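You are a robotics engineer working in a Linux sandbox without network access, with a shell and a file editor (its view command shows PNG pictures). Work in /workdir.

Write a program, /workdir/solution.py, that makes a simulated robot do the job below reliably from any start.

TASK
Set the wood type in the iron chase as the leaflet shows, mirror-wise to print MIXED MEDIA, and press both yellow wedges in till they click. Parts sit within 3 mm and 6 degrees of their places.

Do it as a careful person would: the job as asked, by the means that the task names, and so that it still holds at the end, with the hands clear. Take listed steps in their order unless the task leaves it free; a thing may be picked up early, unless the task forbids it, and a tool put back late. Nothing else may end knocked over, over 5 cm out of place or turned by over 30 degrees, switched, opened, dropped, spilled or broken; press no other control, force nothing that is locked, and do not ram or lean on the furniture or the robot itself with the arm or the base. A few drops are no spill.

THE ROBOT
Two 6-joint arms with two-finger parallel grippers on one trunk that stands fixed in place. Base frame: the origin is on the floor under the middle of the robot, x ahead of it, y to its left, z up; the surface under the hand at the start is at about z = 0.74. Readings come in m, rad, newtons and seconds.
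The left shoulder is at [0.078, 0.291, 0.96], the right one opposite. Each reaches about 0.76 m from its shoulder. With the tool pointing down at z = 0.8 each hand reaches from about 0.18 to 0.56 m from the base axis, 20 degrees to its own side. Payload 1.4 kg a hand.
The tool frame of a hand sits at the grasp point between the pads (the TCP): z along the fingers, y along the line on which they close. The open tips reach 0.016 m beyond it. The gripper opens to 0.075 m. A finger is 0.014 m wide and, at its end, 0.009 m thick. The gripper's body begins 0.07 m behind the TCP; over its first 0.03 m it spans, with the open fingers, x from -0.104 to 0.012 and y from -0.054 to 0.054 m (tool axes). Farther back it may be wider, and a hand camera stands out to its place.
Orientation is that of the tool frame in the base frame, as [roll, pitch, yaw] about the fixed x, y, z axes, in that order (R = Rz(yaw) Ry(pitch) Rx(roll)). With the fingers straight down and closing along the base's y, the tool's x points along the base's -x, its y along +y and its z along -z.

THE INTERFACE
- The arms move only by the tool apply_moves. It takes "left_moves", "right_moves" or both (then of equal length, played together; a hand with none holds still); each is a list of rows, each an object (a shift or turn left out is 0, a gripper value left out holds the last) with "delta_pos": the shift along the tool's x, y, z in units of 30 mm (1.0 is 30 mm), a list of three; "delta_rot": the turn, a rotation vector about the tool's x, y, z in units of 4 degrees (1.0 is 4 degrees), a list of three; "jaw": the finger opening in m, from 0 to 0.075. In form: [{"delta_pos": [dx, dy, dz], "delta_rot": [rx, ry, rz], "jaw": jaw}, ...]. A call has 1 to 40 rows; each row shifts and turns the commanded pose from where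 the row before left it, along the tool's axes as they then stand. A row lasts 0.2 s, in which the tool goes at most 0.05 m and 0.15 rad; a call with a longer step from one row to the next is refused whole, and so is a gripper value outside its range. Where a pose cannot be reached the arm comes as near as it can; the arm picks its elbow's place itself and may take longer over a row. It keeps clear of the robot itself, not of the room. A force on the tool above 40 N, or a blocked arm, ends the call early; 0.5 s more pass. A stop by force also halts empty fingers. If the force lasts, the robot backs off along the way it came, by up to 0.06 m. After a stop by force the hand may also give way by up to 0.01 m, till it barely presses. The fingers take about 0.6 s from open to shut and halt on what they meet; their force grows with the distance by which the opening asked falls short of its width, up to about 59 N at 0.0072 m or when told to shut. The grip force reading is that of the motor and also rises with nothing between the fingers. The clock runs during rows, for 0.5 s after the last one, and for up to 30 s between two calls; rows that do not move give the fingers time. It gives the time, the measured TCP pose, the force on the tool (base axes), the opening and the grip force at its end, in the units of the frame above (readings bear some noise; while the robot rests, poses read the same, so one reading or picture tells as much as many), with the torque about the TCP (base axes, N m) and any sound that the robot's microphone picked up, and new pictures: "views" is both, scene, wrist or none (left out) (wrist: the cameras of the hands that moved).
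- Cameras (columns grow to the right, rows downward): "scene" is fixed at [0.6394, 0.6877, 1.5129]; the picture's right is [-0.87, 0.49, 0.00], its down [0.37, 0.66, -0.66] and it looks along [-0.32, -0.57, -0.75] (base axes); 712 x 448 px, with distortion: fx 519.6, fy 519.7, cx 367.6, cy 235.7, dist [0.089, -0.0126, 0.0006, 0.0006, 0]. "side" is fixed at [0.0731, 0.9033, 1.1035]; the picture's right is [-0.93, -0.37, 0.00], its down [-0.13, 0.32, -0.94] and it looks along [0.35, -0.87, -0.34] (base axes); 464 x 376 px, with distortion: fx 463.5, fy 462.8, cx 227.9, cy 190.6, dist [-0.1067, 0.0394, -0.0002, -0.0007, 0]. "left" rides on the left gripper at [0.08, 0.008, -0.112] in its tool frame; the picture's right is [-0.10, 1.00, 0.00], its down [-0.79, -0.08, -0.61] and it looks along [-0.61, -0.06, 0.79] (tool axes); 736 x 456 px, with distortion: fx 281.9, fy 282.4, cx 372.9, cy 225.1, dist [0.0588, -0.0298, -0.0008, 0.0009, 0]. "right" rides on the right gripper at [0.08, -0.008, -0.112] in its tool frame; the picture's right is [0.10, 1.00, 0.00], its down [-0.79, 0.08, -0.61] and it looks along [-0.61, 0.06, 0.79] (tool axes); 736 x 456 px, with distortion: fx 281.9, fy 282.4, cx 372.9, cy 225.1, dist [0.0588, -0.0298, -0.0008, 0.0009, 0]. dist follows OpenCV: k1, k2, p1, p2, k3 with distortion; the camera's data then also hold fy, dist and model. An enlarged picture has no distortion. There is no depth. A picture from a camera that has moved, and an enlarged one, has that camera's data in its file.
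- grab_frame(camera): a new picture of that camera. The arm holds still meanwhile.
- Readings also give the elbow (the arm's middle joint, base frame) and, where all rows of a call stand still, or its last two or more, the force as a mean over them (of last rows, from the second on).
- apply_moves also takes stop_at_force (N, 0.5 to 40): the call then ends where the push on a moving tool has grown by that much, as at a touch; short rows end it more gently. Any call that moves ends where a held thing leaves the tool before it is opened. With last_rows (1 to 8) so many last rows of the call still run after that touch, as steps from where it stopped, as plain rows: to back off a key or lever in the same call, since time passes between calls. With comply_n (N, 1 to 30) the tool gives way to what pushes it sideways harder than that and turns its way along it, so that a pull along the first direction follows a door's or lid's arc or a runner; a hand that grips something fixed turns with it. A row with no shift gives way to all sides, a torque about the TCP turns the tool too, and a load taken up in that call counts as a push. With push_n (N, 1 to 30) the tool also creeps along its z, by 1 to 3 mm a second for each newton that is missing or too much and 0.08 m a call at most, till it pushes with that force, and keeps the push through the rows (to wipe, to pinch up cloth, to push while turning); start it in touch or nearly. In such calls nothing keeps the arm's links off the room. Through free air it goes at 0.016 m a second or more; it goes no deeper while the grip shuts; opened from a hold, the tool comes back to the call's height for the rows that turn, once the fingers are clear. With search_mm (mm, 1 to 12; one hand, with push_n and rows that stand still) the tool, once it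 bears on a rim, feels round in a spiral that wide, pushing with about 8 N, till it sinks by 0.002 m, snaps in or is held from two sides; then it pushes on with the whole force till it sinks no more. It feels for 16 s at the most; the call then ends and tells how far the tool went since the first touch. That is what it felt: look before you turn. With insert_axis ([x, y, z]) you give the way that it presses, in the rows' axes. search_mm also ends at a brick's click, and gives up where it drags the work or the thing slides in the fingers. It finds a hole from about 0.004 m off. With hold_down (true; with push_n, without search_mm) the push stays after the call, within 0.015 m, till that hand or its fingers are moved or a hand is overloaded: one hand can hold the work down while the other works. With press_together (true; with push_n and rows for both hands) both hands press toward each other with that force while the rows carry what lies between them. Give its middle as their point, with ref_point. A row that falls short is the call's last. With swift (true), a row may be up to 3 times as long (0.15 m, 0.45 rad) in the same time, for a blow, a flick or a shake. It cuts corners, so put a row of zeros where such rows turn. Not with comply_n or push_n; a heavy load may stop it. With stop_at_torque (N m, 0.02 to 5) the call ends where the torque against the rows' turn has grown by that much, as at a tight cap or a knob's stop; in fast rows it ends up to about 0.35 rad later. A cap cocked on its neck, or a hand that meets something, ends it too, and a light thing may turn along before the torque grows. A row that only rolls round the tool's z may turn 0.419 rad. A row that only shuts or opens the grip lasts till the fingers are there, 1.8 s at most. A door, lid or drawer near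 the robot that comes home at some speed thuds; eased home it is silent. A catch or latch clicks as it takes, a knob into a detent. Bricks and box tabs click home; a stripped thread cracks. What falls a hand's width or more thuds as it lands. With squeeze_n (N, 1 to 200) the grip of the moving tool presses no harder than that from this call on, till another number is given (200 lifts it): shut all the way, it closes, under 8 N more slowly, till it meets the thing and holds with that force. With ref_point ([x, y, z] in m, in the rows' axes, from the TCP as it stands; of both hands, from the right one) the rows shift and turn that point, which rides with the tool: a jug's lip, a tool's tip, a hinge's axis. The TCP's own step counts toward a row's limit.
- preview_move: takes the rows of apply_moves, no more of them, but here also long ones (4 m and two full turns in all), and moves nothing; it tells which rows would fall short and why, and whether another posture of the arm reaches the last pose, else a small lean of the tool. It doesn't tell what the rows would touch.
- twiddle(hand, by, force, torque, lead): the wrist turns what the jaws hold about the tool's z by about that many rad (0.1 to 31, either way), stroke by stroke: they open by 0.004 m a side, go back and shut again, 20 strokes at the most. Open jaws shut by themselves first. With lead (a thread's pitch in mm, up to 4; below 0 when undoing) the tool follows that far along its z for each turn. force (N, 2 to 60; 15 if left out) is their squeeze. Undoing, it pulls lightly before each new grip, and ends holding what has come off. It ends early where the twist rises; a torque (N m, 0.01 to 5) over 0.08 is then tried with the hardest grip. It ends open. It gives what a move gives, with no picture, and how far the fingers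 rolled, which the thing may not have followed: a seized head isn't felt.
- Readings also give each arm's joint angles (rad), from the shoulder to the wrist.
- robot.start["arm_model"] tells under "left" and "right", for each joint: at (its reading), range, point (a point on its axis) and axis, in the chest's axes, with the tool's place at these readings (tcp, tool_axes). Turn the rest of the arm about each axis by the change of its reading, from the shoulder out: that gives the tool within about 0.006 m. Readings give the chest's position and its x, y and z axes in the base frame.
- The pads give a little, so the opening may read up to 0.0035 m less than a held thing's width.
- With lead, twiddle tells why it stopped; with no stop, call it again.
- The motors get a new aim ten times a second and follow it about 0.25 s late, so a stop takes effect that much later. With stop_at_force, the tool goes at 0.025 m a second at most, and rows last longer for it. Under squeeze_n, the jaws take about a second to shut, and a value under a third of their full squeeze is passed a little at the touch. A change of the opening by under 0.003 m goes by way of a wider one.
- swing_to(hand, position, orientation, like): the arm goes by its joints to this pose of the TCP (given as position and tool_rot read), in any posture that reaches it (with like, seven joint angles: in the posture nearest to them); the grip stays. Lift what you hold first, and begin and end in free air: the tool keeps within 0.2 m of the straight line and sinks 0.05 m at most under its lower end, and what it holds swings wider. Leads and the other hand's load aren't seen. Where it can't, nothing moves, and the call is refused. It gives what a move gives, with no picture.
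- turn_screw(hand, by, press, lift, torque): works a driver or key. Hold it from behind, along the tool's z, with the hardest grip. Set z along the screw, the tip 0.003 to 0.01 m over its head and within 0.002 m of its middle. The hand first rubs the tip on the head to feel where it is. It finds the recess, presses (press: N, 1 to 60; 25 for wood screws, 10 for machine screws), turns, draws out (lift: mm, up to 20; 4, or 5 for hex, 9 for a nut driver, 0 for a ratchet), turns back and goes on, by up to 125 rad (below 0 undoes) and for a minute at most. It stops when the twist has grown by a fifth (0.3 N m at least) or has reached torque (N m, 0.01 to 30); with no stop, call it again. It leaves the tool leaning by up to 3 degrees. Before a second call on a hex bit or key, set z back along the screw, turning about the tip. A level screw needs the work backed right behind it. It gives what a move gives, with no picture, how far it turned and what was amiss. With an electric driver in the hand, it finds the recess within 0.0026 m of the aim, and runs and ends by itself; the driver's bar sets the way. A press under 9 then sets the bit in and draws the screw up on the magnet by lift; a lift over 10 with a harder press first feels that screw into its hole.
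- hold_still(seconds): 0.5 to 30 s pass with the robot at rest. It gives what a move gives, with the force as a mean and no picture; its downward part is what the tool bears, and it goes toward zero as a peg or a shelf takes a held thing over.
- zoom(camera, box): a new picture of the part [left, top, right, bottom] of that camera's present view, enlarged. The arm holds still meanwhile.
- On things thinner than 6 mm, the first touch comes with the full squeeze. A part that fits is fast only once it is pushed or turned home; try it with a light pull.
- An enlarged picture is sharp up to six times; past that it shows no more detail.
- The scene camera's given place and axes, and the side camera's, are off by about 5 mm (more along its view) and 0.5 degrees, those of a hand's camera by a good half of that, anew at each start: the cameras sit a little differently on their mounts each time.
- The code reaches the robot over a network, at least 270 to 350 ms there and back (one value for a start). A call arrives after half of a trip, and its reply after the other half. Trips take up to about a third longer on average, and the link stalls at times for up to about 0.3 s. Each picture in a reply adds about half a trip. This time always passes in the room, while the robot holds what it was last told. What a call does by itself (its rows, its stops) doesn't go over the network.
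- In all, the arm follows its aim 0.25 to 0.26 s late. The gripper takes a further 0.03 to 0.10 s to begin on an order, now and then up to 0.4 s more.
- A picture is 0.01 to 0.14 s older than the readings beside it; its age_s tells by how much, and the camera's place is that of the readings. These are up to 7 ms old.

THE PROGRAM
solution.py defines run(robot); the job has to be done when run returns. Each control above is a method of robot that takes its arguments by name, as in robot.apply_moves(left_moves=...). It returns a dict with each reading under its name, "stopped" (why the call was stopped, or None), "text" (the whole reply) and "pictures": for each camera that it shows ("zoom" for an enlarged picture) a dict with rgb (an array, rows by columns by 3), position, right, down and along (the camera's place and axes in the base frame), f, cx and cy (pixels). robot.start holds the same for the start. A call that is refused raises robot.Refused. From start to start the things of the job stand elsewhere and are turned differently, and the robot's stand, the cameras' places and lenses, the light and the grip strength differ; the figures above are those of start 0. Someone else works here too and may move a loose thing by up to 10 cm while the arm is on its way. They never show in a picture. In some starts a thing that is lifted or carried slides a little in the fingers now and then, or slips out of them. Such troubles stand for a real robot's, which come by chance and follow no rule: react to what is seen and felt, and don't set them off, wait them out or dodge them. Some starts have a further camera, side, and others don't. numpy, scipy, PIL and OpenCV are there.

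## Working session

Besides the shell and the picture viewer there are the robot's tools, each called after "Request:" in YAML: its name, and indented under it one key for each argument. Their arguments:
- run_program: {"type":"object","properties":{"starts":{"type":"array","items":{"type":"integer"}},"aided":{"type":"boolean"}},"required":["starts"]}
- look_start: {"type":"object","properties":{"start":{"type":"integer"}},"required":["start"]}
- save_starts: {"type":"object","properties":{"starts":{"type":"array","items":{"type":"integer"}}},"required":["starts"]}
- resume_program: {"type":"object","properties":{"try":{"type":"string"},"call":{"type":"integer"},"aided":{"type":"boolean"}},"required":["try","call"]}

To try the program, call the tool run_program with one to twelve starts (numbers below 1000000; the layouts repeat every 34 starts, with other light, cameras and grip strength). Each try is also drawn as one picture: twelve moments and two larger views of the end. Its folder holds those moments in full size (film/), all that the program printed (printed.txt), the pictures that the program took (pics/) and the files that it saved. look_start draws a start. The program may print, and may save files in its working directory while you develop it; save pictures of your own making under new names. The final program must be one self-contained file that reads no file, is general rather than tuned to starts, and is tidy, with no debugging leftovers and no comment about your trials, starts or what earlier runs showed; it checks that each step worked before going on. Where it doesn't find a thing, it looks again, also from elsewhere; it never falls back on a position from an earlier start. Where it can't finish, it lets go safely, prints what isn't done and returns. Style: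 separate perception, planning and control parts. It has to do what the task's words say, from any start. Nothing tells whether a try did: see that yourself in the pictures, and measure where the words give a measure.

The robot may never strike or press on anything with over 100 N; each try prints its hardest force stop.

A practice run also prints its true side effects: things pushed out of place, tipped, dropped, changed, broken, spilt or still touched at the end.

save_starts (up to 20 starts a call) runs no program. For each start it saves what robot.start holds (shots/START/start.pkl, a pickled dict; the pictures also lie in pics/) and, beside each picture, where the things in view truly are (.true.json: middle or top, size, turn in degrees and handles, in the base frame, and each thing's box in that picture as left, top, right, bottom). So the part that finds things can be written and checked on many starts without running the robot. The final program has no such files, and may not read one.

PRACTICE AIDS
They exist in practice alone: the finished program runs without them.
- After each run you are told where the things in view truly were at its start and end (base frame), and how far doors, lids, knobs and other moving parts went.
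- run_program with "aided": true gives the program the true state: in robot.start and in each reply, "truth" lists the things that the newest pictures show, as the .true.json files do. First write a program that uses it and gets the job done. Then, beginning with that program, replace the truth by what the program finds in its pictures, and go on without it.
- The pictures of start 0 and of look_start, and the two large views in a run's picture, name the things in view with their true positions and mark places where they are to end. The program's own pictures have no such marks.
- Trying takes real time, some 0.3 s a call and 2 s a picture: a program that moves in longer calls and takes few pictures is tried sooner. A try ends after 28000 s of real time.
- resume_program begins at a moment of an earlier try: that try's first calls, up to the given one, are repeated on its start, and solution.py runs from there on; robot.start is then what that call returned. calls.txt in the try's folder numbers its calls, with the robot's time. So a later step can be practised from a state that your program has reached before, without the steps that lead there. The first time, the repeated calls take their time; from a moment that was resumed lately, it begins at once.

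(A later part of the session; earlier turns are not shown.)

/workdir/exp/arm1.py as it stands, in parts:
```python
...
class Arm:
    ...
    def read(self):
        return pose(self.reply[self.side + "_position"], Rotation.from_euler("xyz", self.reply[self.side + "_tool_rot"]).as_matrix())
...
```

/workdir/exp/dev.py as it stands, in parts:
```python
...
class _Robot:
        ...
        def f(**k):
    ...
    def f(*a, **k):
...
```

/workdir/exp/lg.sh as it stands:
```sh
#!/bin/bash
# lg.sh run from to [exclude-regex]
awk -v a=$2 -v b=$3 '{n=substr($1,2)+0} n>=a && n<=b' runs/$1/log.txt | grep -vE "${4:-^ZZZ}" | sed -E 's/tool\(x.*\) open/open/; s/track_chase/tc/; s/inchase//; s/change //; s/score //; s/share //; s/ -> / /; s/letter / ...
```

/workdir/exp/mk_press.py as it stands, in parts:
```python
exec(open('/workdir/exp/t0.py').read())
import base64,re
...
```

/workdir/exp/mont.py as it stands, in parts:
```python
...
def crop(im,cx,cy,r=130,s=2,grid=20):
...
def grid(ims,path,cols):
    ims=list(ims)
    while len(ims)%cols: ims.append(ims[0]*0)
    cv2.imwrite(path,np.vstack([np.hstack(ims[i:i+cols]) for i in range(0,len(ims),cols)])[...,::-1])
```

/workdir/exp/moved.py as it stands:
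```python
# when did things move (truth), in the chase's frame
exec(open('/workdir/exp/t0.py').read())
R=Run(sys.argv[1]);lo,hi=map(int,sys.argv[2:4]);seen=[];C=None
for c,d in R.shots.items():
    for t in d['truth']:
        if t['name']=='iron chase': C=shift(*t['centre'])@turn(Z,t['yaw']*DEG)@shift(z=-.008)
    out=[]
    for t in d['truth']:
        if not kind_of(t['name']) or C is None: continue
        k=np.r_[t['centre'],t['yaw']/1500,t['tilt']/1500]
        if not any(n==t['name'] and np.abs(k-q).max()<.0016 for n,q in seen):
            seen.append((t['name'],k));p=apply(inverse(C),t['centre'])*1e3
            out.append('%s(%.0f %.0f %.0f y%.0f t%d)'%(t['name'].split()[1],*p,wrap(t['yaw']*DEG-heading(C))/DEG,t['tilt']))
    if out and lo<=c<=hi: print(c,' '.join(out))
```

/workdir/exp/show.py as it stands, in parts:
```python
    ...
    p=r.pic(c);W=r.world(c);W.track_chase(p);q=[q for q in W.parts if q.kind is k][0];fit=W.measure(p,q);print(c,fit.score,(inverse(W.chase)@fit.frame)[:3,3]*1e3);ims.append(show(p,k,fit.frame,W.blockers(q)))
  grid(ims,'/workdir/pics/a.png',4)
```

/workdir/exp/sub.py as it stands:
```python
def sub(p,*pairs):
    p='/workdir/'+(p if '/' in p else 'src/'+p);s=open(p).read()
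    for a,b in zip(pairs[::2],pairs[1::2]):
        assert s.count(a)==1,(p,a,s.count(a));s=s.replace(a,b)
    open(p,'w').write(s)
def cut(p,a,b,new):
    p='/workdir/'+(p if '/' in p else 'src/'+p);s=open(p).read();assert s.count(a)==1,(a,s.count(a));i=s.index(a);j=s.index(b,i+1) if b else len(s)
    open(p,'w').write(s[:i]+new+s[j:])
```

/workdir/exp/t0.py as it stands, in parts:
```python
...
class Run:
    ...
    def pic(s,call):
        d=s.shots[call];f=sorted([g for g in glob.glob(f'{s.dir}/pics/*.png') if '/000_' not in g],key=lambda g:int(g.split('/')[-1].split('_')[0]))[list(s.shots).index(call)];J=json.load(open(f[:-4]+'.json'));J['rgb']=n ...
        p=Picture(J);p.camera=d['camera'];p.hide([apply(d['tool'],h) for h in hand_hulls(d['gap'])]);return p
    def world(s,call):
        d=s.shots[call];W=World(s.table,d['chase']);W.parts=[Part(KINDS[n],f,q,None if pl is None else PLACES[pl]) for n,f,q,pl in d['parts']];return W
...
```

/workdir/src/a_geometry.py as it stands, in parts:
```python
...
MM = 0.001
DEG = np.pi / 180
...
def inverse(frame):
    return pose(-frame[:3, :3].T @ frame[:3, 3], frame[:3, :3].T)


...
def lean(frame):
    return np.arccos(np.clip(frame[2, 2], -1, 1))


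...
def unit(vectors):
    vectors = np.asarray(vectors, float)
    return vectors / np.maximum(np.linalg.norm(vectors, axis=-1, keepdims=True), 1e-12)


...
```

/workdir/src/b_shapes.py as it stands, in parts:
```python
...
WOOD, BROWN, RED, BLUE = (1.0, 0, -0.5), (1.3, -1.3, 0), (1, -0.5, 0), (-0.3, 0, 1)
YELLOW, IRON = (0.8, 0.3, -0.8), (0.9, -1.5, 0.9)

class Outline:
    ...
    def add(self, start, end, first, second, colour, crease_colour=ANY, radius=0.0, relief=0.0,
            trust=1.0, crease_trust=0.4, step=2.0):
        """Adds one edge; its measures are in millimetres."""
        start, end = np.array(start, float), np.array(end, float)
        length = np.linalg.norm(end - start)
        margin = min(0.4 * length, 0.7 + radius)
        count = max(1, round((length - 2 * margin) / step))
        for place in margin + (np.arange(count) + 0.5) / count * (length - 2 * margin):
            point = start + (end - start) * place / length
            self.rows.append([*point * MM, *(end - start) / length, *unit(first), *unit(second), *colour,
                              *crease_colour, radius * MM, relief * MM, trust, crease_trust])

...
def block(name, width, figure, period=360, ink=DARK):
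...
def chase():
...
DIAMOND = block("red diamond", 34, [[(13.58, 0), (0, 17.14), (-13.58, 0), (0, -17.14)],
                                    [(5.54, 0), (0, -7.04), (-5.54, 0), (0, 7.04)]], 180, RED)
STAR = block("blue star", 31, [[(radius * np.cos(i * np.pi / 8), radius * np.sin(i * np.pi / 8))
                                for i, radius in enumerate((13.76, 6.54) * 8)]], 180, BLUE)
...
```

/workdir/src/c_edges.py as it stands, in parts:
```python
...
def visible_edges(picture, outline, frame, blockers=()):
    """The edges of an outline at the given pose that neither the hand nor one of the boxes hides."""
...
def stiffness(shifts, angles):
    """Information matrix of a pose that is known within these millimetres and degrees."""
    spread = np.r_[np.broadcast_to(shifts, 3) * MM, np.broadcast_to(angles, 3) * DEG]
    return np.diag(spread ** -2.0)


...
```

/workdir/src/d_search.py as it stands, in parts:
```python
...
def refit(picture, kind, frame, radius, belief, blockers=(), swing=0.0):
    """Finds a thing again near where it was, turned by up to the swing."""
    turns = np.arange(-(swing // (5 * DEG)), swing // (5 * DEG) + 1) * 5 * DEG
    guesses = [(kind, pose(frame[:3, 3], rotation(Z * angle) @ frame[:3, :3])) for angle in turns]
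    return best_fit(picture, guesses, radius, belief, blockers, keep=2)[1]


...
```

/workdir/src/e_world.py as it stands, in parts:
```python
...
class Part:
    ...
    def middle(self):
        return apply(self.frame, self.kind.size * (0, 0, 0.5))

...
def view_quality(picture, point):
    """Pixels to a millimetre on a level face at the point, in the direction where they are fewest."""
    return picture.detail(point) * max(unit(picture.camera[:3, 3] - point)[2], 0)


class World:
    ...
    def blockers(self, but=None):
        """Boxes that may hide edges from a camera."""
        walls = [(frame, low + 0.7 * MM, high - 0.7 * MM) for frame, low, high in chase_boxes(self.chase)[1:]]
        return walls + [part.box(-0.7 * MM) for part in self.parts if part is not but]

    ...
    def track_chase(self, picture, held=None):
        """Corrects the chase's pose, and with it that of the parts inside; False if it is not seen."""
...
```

```bash
cd /workdir; W=260 exp/lg.sh 015_start9 0 60 | head -70
```

```text
#2 poise
#3 move l 4 gap 36.8 F [-0.9, 2.1, 1.1]
#4 fit_chase 0.90 0.33
#4 tc True [4.6 -1.2 -5 -0.4 -0.2 0.5]
#5 move l 4 gap 36.8 F [0.6, 0.4, 5.6]
#6 move l 2 gap 36.8 F [1.1, 0.5, 1.8]
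#7 move l 2 gap 36.8 F [1.9, -0.2, 1.6]
#7 settle False [2.3 -0.7 1.7 -0.1 -0.3 -0.2]
#8 fit_chase 0.89 0.30
#8 tc True [1.7 -0.5 0.1 -0.3 -0.3 -0.1]
#9 move l 2 gap 36.8 F [-2.3, 2.5, 3.0]
#10 move l 2 gap 36.8 F [1.5, 1.1, 1.7]
#11 move l 2 gap 36.8 F [-0.7, -0.1, 3.3]
#11 settle True [1 -0 1.4 -0 -0.2 -0.1]
#12 move l 3 gap 36.8 F [1.3, 0.4, 5.9]
#12 depth -6 tip [-84.9 30.5 40.9] rot [-0.1 -0.1 0 ] {'stopped': None, 'time_s': 984.7, "left joints allow a turn about the tool's z of": [1.222, -2.793]}
#13 move l 4 gap 36.8 F [-0.6, 0.5, 8.3]
#13 depth 0 tip [-85.8 30.8 40.3] rot [-0 -0.1 -0 ] {'stopped': None, 'time_s': 986.4, "left joints allow a turn about the tool's z of": [1.222, -2.793]}
#14 wedge (-86.0 30.0 5.5 | 0.0 0 y0) TRUE(-86.0 29.0 5.5 | tilt 0 y0)
#15 move l 5 gap 36.8 F [-0.7, 1.3, 9.6]
#15 depth 4 tip [-84.8 30.4 39.8] rot [-0.1 -0.1 0.1] {'stopped': None, 'time_s': 989.0, "left joints allow a turn about the tool's z of": [1.222, -2.793]}
#16 move l 6 gap 36.8 F [-0.3, -0.8, 11.9]
#16 depth 8 tip [-86.2 31.8 39.6] rot [-0 -0.2 0.2] {'stopped': None, 'time_s': 991.0, "left joints allow a turn about the tool's z of": [1.222, -2.967]}
#17 move l 7 gap 36.8 F [-0.8, 0.2, 13.2]
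#17 depth 12 tip [-84.7 30.6 39.4] rot [-0.1 -0.2 0 ] {'stopped': None, 'time_s': 993.3, "left joints allow a turn about the tool's z of": [1.222, -2.793]}
#18 move l 7 gap 36.8 F [-1.0, -0.5, 15.9]
#18 depth 16 tip [-85.8 31.9 38.8] rot [0 -0.2 0.3] {'stopped': None, 'time_s': 995.7, "left joints allow a turn about the tool's z of": [1.222, -2.967]}
#19 wedge (-86.0 30.0 5.5 | 0.0 0 y0) TRUE(-86.0 29.0 5.5 | tilt 0 y0)
#20 move l 8 gap 36.8 F [-0.3, 1.0, 18.9]
#20 depth 22 tip [-84.4 30.8 38.4] rot [-0 -0.3 -0.2] {'stopped': None, 'time_s': 998.7, "left joints allow a turn about the tool's z of": [1.222, -2.967]}
#21 move l 9 gap 36.8 F [-1.2, 0.4, 19.7]
#21 depth 28 tip [-85.5 32.5 37.7] rot [-0.1 -0.5 0.4] {'stopped': None, 'time_s': 1001.6, "left joints allow a turn about the tool's z of": [1.222, -2.793]}
#22 move l 11 gap 36.8 F [0.1, -0.8, 24.1]
#22 depth 35 tip [-82.9 31.7 37 ] rot [-0.3 -0.6 0 ] {'stopped': None, 'time_s': 1004.8, "left joints allow a turn about the tool's z of": [1.222, -2.967]}
#23 wedge (-86.0 30.0 5.5 | 0.0 0 y0) TRUE(-86.0 29.0 5.5 | tilt 0 y0)
#24 move l 12 gap 36.8 F [-1.3, -0.3, 27.3]
#24 depth 42 tip [-83.8 33.3 36 ] rot [-0.4 -0.6 0.1] {'stopped': None, 'time_s': 1008.8, "left joints allow a turn about the tool's z of": [1.222, -2.967]}
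#25 move l 14 gap 36.8 F [-3.7, 2.9, 28.8]
#25 depth 50 tip [-82.2 32.1 35.7] rot [-0.3 -0.7 -0.2] {'stopped': None, 'time_s': 1012.4, "left joints allow a turn about the tool's z of": [1.222, -2.967]}
#26 move l 16 gap 36.8 F [-2.8, 1.6, 30.6]
#26 depth 60 tip [-84.4 32.6 31.6] rot [0.3 -0.3 -0 ] {'stopped': None, 'time_s': 1016.6, "left joints allow a turn about the tool's z of": [1.222, -2.967]}
#27 move l 18 gap 36.8 F [-5.0, 3.9, 34.6]
#27 depth 70 tip [-84.3 33.2 30 ] rot [0.7 -0.4 0.1] {'stopped': None, 'time_s': 1021.1, "left joints allow a turn about the tool's z of": [1.222, -2.967]}
#28 move l 19 gap 36.8 F [-0.8, -0.8, 4.4] stopped in row 19 (left hand): the arm was blocked; the commanded pose is now the msd one stops so far: 1 / stopped in row 19 (left hand): the arm was blocked; the commanded pose is now the measured one
#28 depth 80 tip [-88.4 32.5 41.1] rot [2.1 -0.4 0 ] {'stopped': 'stopped in row 19 (left hand): the arm was blocked; the commanded pose is now the msd one', 'time_s': 1026.2, "left joints allow a turn about the tool's z of": [1.222, -2.793], 'stops so far': 1
#29 move l 3 gap 36.8 F [1.8, -1.1, -1.4] stops so far: 1
#30 move l 3 gap 74.7 F [-0.2, -0.4, 1.7] stops so far: 1
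#31 wedge (-86.0 30.0 5.5 | 0.0 0 y0) TRUE(-86.0 30.0 5.5 | tilt 0 y0)
#31 plan_move wedge left cost 0.5 pitch +10 open 54 (488.4 256.7 739.1 | -0.5 -0.8 y15.7) DIRECT
#31 take wedge
#32 move l 18 gap 53.7 F [-2.1, 0.5, 0.4] stops so far: 1
#33 ms wedge 0.00 1.00 [5.4 -6.9 -0.6 -0.1 0.1 -5 ]
#33 ms wedge 0.00 1.00 [5.4 -6.9 -0.6 -0.1 0.1 -5 ]
#33 !! Setback the wedge is not where it was
#33 Traceback (most recent call last):
 File "solution.py", line 1913, in run
 try: _o_run(_Robot(robot))
 ~~~~~~^^^^^^^^^^^^^^^
 File "solution.py", line 1939, in _o_run
 plan=plan_move(w,PLACES[14]);t.take(plan)
 ~~~~~~^^^^^^
 File "solution.py", line 1868, in f
 try: r = orig(*a, **k)
 ~~~~^^^^^^^^^
 File "solution.py", line 1646, in take
 if self.confirm(arm, part, afresh=True) > 14 * MM:
 ~~~~~~~~~~~~^^^^^^^^^^^^^^^^^^^^^^^^
 File "solution.py", line 1619, in confirm
 raise Setback(f"the {part.kind.name} is not where it was")
<run_path>.Setback: the wedge is not where it was
```

View /workdir/runs/015_start9/film.png

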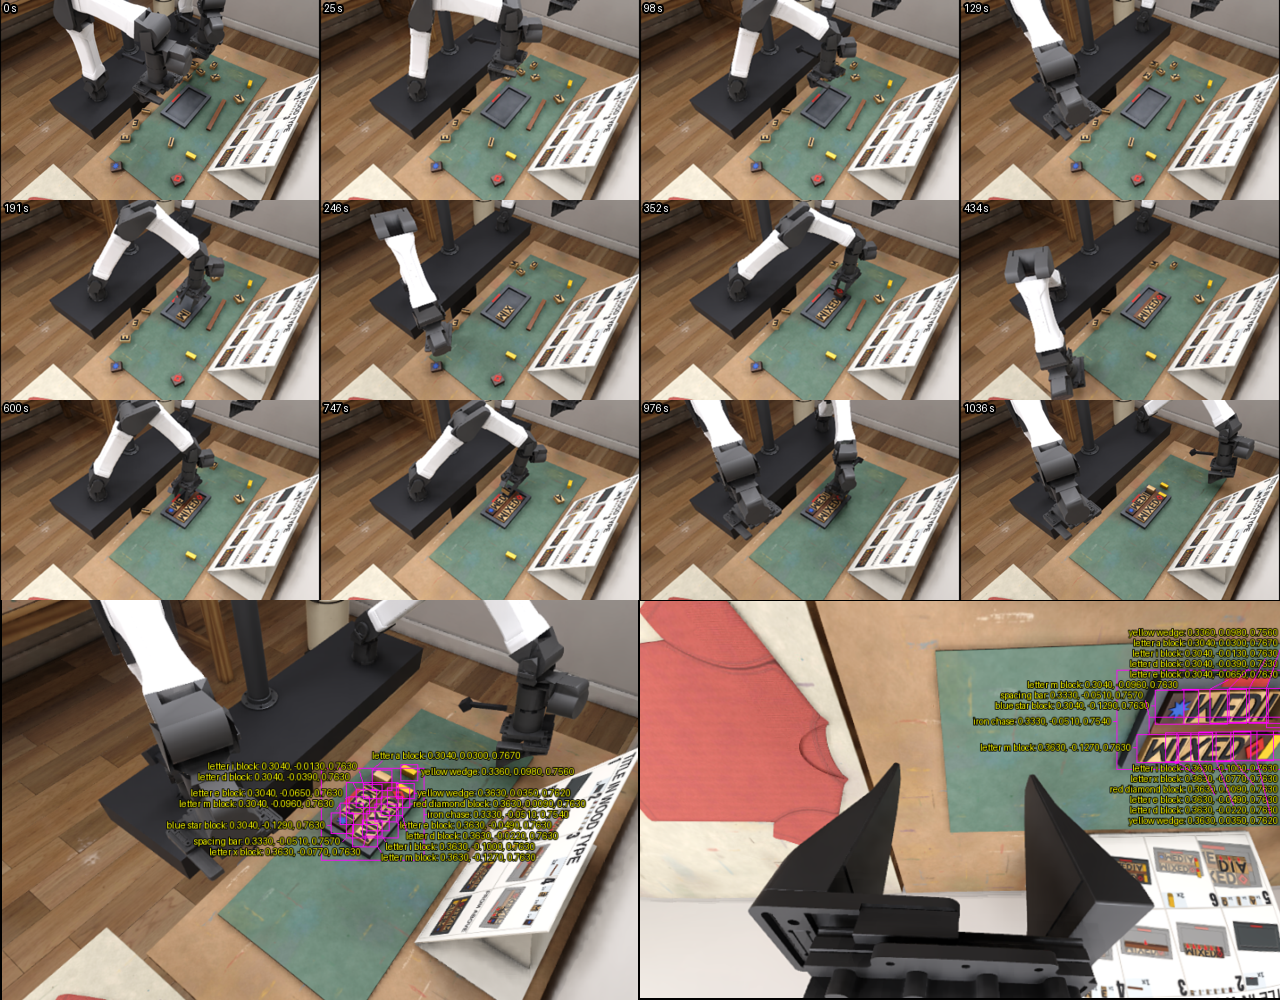

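Request:
resume_program:
  try: "014_start9"
  call: 416
  aided: true

```text
start 9: the program ran to its end; ended at 977 s after 57 calls; force stops 0; side effects: wt quoin0 is still touched; picture: runs/016_start9/film.png
truly, at the start (base frame, m): iron chase middle [0.332, -0.05, 0.754], turned -90.0 degrees; letter m block middle [0.212, 0.201, 0.755], turned 93.0 degrees; letter i block middle [0.393, -0.251, 0.758], turned 22.0 degrees; letter x block middle [0.35, 0.18, 0.758], turned -33.0 degrees; letter e block middle [0.222, -0.269, 0.756], turned 33.0 degrees; letter d block middle [0.299, 0.254, 0.758], turned 4.0 degrees; red diamond block middle [0.499, -0.356, 0.758], turned -27.0 degrees; blue star block middle [0.29, -0.453, 0.756], turned -43.0 degrees; letter m block middle [0.234, 0.101, 0.758], turned -178.0 degrees; letter e block middle [0.236, -0.349, 0.758], turned -52.0 degrees; letter d block middle [0.27, 0.171, 0.758], turned -105.0 degrees; letter i block middle [0.209, -0.188, 0.752], turned -67.0 degrees; letter a block middle [0.506, 0.12, 0.758], turned -122.0 degrees; spacing bar middle [0.467, -0.013, 0.752], turned -83.0 degrees; yellow wedge middle [0.504, 0.238, 0.756], turned -167.0 degrees; yellow wedge middle [0.487, -0.251, 0.756], turned 97.0 degrees
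truly, at the end (base frame, m): iron chase middle [0.333, -0.051, 0.754], turned -90.0 degrees; letter m block middle [0.304, -0.096, 0.763], turned -90.0 degrees; letter i block middle [0.363, -0.1, 0.763], turned 90.0 degrees; letter x block middle [0.363, -0.077, 0.763], turned -90.0 degrees; letter e block middle [0.304, -0.065, 0.763], turned -90.0 degrees; letter d block middle [0.304, -0.038, 0.763], turned -90.0 degrees; red diamond block middle [0.363, 0.008, 0.763], turned 90.0 degrees; blue star block middle [0.304, -0.129, 0.763], turned 90.0 degrees; letter m block middle [0.363, -0.127, 0.763], turned -90.0 degrees; letter e block middle [0.363, -0.049, 0.763], turned -90.0 degrees; letter d block middle [0.363, -0.023, 0.763], turned -90.0 degrees; letter i block middle [0.304, -0.012, 0.763], turned -90.0 degrees; letter a block middle [0.304, 0.03, 0.767], turned -8.0 degrees; spacing bar middle [0.333, -0.051, 0.757], turned -90.0 degrees; yellow wedge middle [0.305, 0.033, 0.797], turned 90.0 degrees; yellow wedge middle [0.363, 0.035, 0.762], turned -90.0 degrees
CRASH ~~~^^^^^^^
  File "solution.py", line 1868, in f
    try: r = orig(*a, **k)
             ~~~~^^^^^^^^^
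  File "solution.py", line 1696, in line_up
    raise Setback(f"the {load.part.kind.name} cannot be lined up with its place")
<run_path>.Setback: the yellow wedge cannot be lined up with its place
```

```bash
cd /workdir; W=200 exp/lg.sh 016_start9 0 60 | sed -E "s/\{'stopped.*//" | head -100; exp/moved.py 016_start9 0 100 2>/dev/null || python3 exp/moved.py 016_start9 0 100; grep -hiE "click|thud|sound|heard" runs/*/log.txt runs/*/printed.txt | cut -c1-200 | head
```

```text
#2 poise
#3 move r 17 gap 51.7 F [0.2, -0.1, 0.6]
#4 move l 16 gap 0.0 F [-2.1, 2.4, 0.2]
#5 fit_chase 0.90 0.47
#5 tc True [3.5 1.3 -4.1 -0.1 -0.5 0.3]
#6 move l 4 gap 0.0 F [-0.5, 0.2, 1.1]
#7 move l 2 gap 0.0 F [2.3, -2.7, -0.2]
#8 move l 2 gap 0.0 F [1.0, -2.7, -0.7]
#8 settle True [-0.8 0.2 0.2 0.2 0.2 -0.2]
#9 fit_chase 0.90 0.45
#9 tc True [-0.3 -0.4 0.7 -0.2 -0.2 0.1]
#10 move l 2 gap 0.0 F [3.2, -2.3, -0.6]
#10 settle True [-0.3 -0.2 -1.1 -0.1 0 0.2]
#11 move l 3 gap 0.0 F [-0.8, 0.6, 1.0]
#11 depth -6 tip [-87.9 30 29.7] rot [0.4 0.2 -0.1] 
#12 move l 2 gap 0.0 F [-1.8, 1.9, 3.4]
#12 depth 0 tip [-86.8 29.8 28.2] rot [0.2 0 -0.1] 
#13 wedge (-86.0 30.0 5.5 | 0.0 0 y0) TRUE(-86.0 29.0 6.5 | tilt 0 y0)
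#14 move l 3 gap 0.0 F [-0.5, -0.1, 3.9]
#14 depth 4 tip [-86.7 30 28 ] rot [0.2 0 -0 ] 
#15 move l 3 gap 0.0 F [-0.8, -0.7, 6.1] heard: snap
#15 depth 8 tip [-86.6 30.2 26.8] rot [0 -0 -0.] 
#16 move l 4 gap 0.0 F [-0.9, -0.8, 7.1]
#16 depth 12 tip [-86.5 30.2 26.5] rot [0 -0 -0.] 
#17 move l 5 gap 0.0 F [-0.2, -0.8, 8.3]
#17 depth 16 tip [-86.5 30.2 26.3] rot [0 -0 -0.] 
#18 wedge (-86.0 30.0 5.5 | 0.0 0 y0) TRUE(-86.0 29.0 5.5 | tilt 0 y0)
#19 move l 6 gap 0.0 F [-3.7, 2.4, 12.5]
#19 depth 22 tip [-86.5 30.2 25.4] rot [0.2 -0 0.1] 
#20 move l 7 gap 0.0 F [-4.1, 3.0, 14.0]
#20 depth 28 tip [-86.7 30.3 25 ] rot [0.2 -0 -0 ] 
#21 move l 8 gap 0.0 F [-4.2, 1.8, 17.7]
#21 depth 35 tip [-86.6 30.2 24.7] rot [0.2 -0.2 -0 ] 
#22 wedge (-86.0 30.0 5.5 | 0.0 0 y0) TRUE(-86.0 29.0 5.5 | tilt 0 y0)
#23 move l 10 gap 0.0 F [-2.7, 2.2, 19.0]
#23 depth 42 tip [-85.8 30.1 24.1] rot [0.2 -0.2 0.1] 
#24 move l 11 gap 0.0 F [-6.1, 3.5, 23.4]
#24 depth 50 tip [-86.2 30.8 23.2] rot [0.3 -0.3 0.1] 
#25 move l 13 gap 0.0 F [-5.7, 0.9, 27.5]
#25 depth 60 tip [-86.1 31.1 22.1] rot [0.5 -0.3 0.2] 
#26 move l 16 gap 0.0 F [-6.0, 2.3, 30.8]
#26 depth 70 tip [-86.9 30.1 19.3] rot [0.9 0 0.2] 
#27 move l 17 gap 0.0 F [-8.1, 2.7, 33.8]
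#27 depth 80 tip [-87.1 30.2 17.4] rot [1.4 0.3 0.3] 
#28 move l 6 gap 0.0 F [1.9, -2.1, -1.7]
#29 move l 3 gap 74.8 F [-0.4, -0.4, 0.7]
#30 wedge (-86.0 30.0 5.5 | 0.0 0 y0) TRUE(-86.0 30.0 5.5 | tilt 0 y0)
#30 plan_move wedge left cost 0.5 pitch +10 open 54 (488.4 256.7 739.1 | -0.5 -0.8 y15.7) DIRECT
#30 take wedge
#31 move l 18 gap 54.1 F [1.2, -1.0, 0.7]
#32 ms wedge 0.88 1.00 [1.2 0.7 0.2 0.5 -0.1 0.4]
#32 identify wedge 0.88 1.00 (489.2 257.7 739.3 | 0.1 -1.0 y16.1)
#32 ms wedge 0.88 1.00 [1.2 0.7 0.2 0.5 -0.1 0.4]
#33 move l 4 gap 54.1 F [-3.7, 2.0, 1.1]
#34 move l 2 gap 54.1 F [-2.0, 0.9, 0.8]
#34 settle True [1.9 1.7 2 -0 -0.3 0 ]
#35 ms wedge 0.87 1.00 [-0.6 -0.8 -0.1 -0.4 0.1 -0.3]
#36 move l 5 gap 54.1 F [-1.8, 0.4, 2.4]
#37 move l 2 gap 54.1 F [3.8, -0.4, -0.2]
#37 settle True [0.4 0.8 -0.8 -0.1 -0.3 0.2]
#38 move l 3 gap 36.7 F [-1.7, 0.1, -0.1]
#39 move l 5 gap 36.7 F [-3.2, 0.6, -2.0]
#40 fit_held 0.55 0.70 [4.2 0 -3.1 0.1 -19.7 -0.2]
#41 move l 18 gap 36.7 F [0.6, -1.1, 0.3]
#41 line_up
#42 fit_held 0.74 0.68 [-2.9 0.1 5.4 0.4 19.1 0.1]
#42 fit_chase 0.87 0.27
#42 tc True [-0 -1.7 0.2 0.2 -0.1 -0.3] wedge (-82.9 -24.3 54.3 | -9.6 17.8 y-2.5) TRUE(-79.0 -23.0 53.5 | tilt 22 y178)
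#43 move l 6 gap 36.7 F [3.2, -3.6, 2.8]
#44 move l 2 gap 36.7 F [-2.4, 1.5, 4.7]
#45 move l 2 gap 36.7 F [0.8, -0.2, 3.6]
#45 settle False [2.6 -2 3.2 -0.5 -0.9 -0.1]
#46 fit_held 0.49 0.70 [4.5 0 -4.2 0.2 -19 0 ]
#46 fit_chase 0.83 0.35
#46 tc True [-0.5 2.1 -0.9 -0.5 0.1 0.4] wedge (-84.6 -29.8 40.9 | -8.9 -0.7 y-0.4) TRUE(-85.0 -28.0 40.5 | tilt 9 y179)
#47 move l 2 gap 36.7 F [-2.0, 2.1, 4.0]
#48 move l 2 gap 36.7 F [-2.7, 3.2, 5.8]
#49 move l 2 gap 36.7 F [-1.0, -0.1, 5.3]
#49 settle False [0.8 -2.1 3.5 0 -0.1 -0.1]
#50 fit_held 0.19 0.85 [-7.2 3.2 -4.8 -0.2 20.9 -0.1]
#50 fit_chase 0.83 0.35
#50 tc True [0.2 0.2 -0.6 -0 0 0 ] wedge (-84.2 -30.4 41.1 | -9.9 -0.2 y-0.1) TRUE(-84.0 -28.0 40.5 | tilt 10 y180)
#51 move l 2 gap 36.7 F [0.9, -0.7, 8.1]
#52 move l 2 gap 36.7 F [1.0, -0.8, 7.2]
#53 move l 2 gap 36.7 F [-0.8, 1.2, 8.6]
#53 settle False [0.2 -3 3.5 -0.4 0.1 -0.1]
#54 fit_held 0.00 0.68 [0 -0 -0.1 0.1 0.5 -0 ]
#54 fit_chase 0.83 0.35
#54 tc True [0.7 -0.3 -0.1 0.2 -0 -0.1] wedge (-84.2 -30.4 41.1 | -10.4 -0.5 y0.1) TRUE(-84.0 -28.0 40.5 | tilt 10 y180)
#55 move l 2 gap 36.7 F [2.4, -3.2, 8.9]
#56 move l 2 gap 36.7 F [1.2, -1.3, 8.8]
#57 move l 2 gap 36.7 F [1.2, -1.5, 9.2]
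#57 settle False [0.9 -2.4 3.8 -0.5 0.2 0.1]
#57 !! Setback the wedge cannot be lined up with its place
#57 Traceback (most recent call last):
 File "solution.py", line 1913, in run
 try: _o_run(_Robot(robot))
 ~~~~~~^^^^^^^^^^^^^^^
 File "solution.py", line 1942, in _o_run
 t.travel(load.arm,raised(load.tool_for(w.chase@above),12*MM));t.line_up(above)
5 chase(0 0 8 y0 t0) m(45 -30 17 y0 t0) i(49 29 17 y-180 t0) x(26 29 17 y0 t0) e(14 -30 17 y0 t0) d(-12 -30 17 y0 t0) diamond(-59 29 17 y-180 t0) star(78 -30 17 y-180 t0) m(76 29 17 y0 t0) e(-2 29 17 y0 t0) d(-28 29 17 y0 t0) i(-39 -30 17 y0 t0) a(-81 -30 21 y-60 t90) bar(0 -1 11 y0 t0) wedge(-289 171 10 y-77 t0) wedge(-86 29 17 y0 t0)
13 a(-81 -30 21 y-158 t90)
18 a(-81 -30 21 y163 t90)
22 a(-81 -30 21 y150 t90)
30 a(-81 -29 21 y-115 t90)
40 wedge(-289 172 57 y-77 t0)
42 wedge(-79 -23 64 y178 t22)
46 a(-81 -29 21 y48 t90) wedge(-85 -28 51 y179 t9)
50 a(-81 -29 21 y68 t90)
54 a(-81 -29 21 y72 t90)
#455 . move l 19 gap 36.9 F [2.0, -4.3, 11.1] heard: snap
#15 . move l 3 gap 0.0 F [-0.8, -0.7, 6.1] heard: snap
#15 depth 8 tip [-86.6 30.2 26.8] rot [0. -0. -0.] {'stopped': None, 'time_s': 897.2, "left joints allow a turn about the tool's z of": [1.222, -2.967], 'heard': 'snap'}
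```

```bash
cd /workdir; export OMP_NUM_THREADS=1 OPENBLAS_NUM_THREADS=1; rm -f pics/a.png; cat exp/mont.py; cat > /tmp/v.py <<'E'
exec(open('/workdir/exp/t0.py').read())
R=Run('014_start9');R2=Run('016_start9')
fs=sorted(glob.glob(R2.dir+'/pics/*.png'));print(len(fs),len(R2.shots),[f.split('/')[-1] for f in fs[:6]])
ims=[]
def raw(r,c,off=0):
    d=r.shots[c];f=sorted([g for g in glob.glob(f'{r.dir}/pics/*.png') if '/000_' not in g],key=lambda g:int(g.split('/')[-1].split('_')[0]))[list(r.shots).index(c)+len([g for g in glob.glob(f'{r.dir}/pics/*.png') if '/000_' not in g])-len(r.shots)]
    return np.array(Image.open(f).convert('RGB'))
for r,c in((R,404),(R,408),(R,414),(R,417),(R2,35),(R2,40),(R2,30),(R,451)):
    im=raw(r,c);y=(im[...,1].astype(int)-im[...,2]>np.maximum(.34*(im[...,1].astype(int)+im[...,2]),70))
    n,l,st,ce=cv2.connectedComponentsWithStats(y.astype(np.uint8));q=ce[1+st[1:,4].argmax()]
    ims.append(crop(im,q[0],q[1],r=80,s=2,grid=1000))
grid(ims,'/workdir/pics/a.png',4)
E
python3 /tmp/v.py
```

```text
import cv2,numpy as np
def mont(ims,path,cols=4,w=490,rot=False,labels=None):
    out=[]
    for i,im in enumerate(ims):
        h=int(w*456/736);im=cv2.resize(im,(w,h),interpolation=cv2.INTER_AREA)
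        if rot: im=np.ascontiguousarray(im[::-1,::-1])
        cv2.putText(im,str(labels[i] if labels else i),(3,16),0,0.55,(255,255,0),2)
        out.append(im)
    while len(out)%cols: out.append(out[0]*0)
    cv2.imwrite(path,np.vstack([np.hstack(out[i:i+cols]) for i in range(0,len(out),cols)])[...,::-1])
def crop(im,cx,cy,r=130,s=2,grid=20):
    x0,y0=int(cx-r),int(cy-r)
    M=np.array([[s,0,-x0*s+(s-1)/2],[0,s,-y0*s+(s-1)/2]],float)
    o=cv2.warpAffine(im,M,(2*r*s,2*r*s),flags=cv2.INTER_CUBIC)
    for x in range(-(-x0//grid)*grid,x0+2*r,grid):
        cv2.line(o,((x-x0)*s,0),((x-x0)*s,6),(255,255,255),1)
        if x%(2*grid)==0: cv2.putText(o,str(x),((x-x0)*s-12,18),0,0.4,(255,255,255),1)
    for y in range(-(-y0//grid)*grid,y0+2*r,grid):
        cv2.line(o,(0,(y-y0)*s),(6,(y-y0)*s),(255,255,255),1)
        if y%(2*grid)==0: cv2.putText(o,str(y),(8,(y-y0)*s+4),0,0.4,(255,255,255),1)
    return o
def grid(ims,path,cols):
    ims=list(ims)
    while len(ims)%cols: ims.append(ims[0]*0)
    cv2.imwrite(path,np.vstack([np.hstack(ims[i:i+cols]) for i in range(0,len(ims),cols)])[...,::-1])
15 13 ['464_left.png', '465_right.png', '469_zoom.png', '473_zoom.png', '477_zoom.png', '482_zoom.png']
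```

View /workdir/pics/a.png

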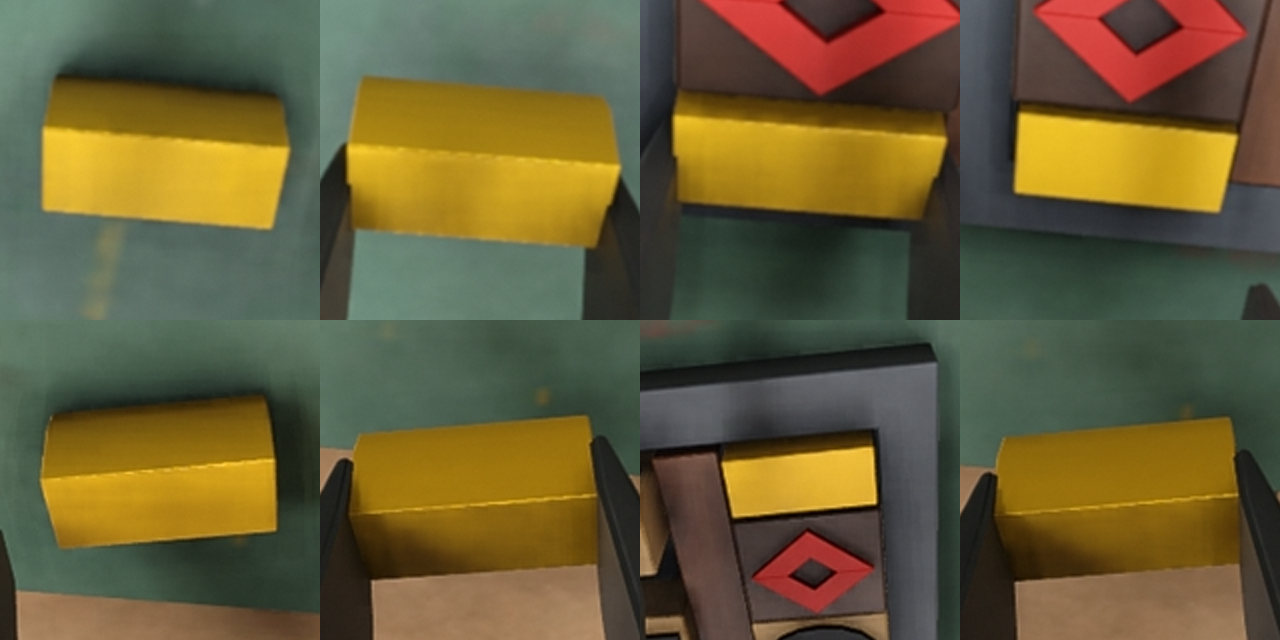

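```bash
cd /workdir; export OMP_NUM_THREADS=1 OPENBLAS_NUM_THREADS=1; python3 - <<'E'
exec(open('/workdir/exp/sub.py').read())
sub('b_shapes.py','YELLOW, IRON = (0.8, 0.3, -0.8)','YELLOW, IRON = (0.45, 0.35, -1.3)',
'''        count = max(1, round((length - 2 * margin) / step))
''','''        count = max(1, round((length - 2 * margin) / step))
        crease_trust *= 1 - unit(first) @ unit(second)
''')
sub('exp/t0.py',"[list(s.shots).index(call)];J=","[list(s.shots).index(call)-len(s.shots)];J=")
E
cat > /tmp/v.py <<'E'
exec(open('/workdir/exp/t0.py').read())
data=[]
for n in('012_start0','014_start9','014_start3','014_start0'):
    R=Run(n)
    for c,d in list(R.shots.items())[::2]:
        if not d['parts']: continue
        W=R.world(c);p=None
        for q in W.parts:
            if q.place and q.kind in(DIAMOND,STAR) and d['gap']>.045:
                p=p or R.pic(c)
                if view_quality(p,q.middle())>1.5 and visible_edges(p,q.kind.outline,q.frame,W.blockers(q)).share>.6 and W.track_chase(p):
                    t=[t for t in d['truth'] if q.kind.name in t['name']]
                    if t and abs(t[0]['centre'][2]-.7625)<.001: data.append((q.kind.name,p,q.frame.copy(),W.chase.copy(),W.blockers(q)))
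print(Counter(d[0] for d in data))
def dia(a,b,top=23): 
    return block("red diamond", 34, [[(13.58*a, 0), (0, 17.14*a), (-13.58*a, 0), (0, -17.14*a)],[(5.54*b, 0), (0, -7.04*b), (-5.54*b, 0), (0, 7.04*b)]], 180, RED)
def star(a,b): return block("blue star", 31, [[(r * np.cos(i * np.pi / 8), r * np.sin(i * np.pi / 8)) for i, r in enumerate((13.76*a, 6.54*b) * 8)]], 180, BLUE)
for mk,ps in((dia,((1,1),(1.01,1),(1.02,1),(1.02,.97),(1.02,1.03))),(star,((1,1),(1.02,1.02),(1.04,1.0),(1,1.04),(1.04,1.04)))):
    for a in ps:
        k=mk(*a);o=[]
        for n,p,f,C,bl in data:
            if n==k.name: fit=refit(p,k,f,6*MM,stiffness(3,3),bl);e=inverse(C)@fit.frame;o.append((fit.score*100,e[2,3]*1e3,lean(e)/DEG))
        print(k.name,a,np.mean(o,0),np.std(o,0))
E
python3 /tmp/v.py
```

```text
Counter({'red diamond': 14, 'blue star': 10})
red diamond (1, 1) [81.9  6.   0.9] [5.  0.8 1. ]
red diamond (1.01, 1) [81.3  4.9  1.1] [5.3 0.9 1.1]
red diamond (1.02, 1) [82.3  3.7  1.2] [4.4 1.2 0.7]
red diamond (1.02, 0.97) [79.6  3.9  1.2] [3.9 1.  0.6]
red diamond (1.02, 1.03) [81.5  3.6  1.2] [4.6 1.2 0.6]
blue star (1, 1) [85.7  6.5  2. ] [5.3 1.1 1.6]
blue star (1.02, 1.02) [81.7  5.2  2. ] [5.7 1.4 1.4]
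blue star (1.04, 1.0) [82.6  5.7  2.1] [4.9 1.2 1.7]
blue star (1, 1.04) [79.   5.7  2.2] [5.9 1.3 1.5]
blue star (1.04, 1.04) [75.5  4.9  2.2] [10.6  1.9  1.5]
```

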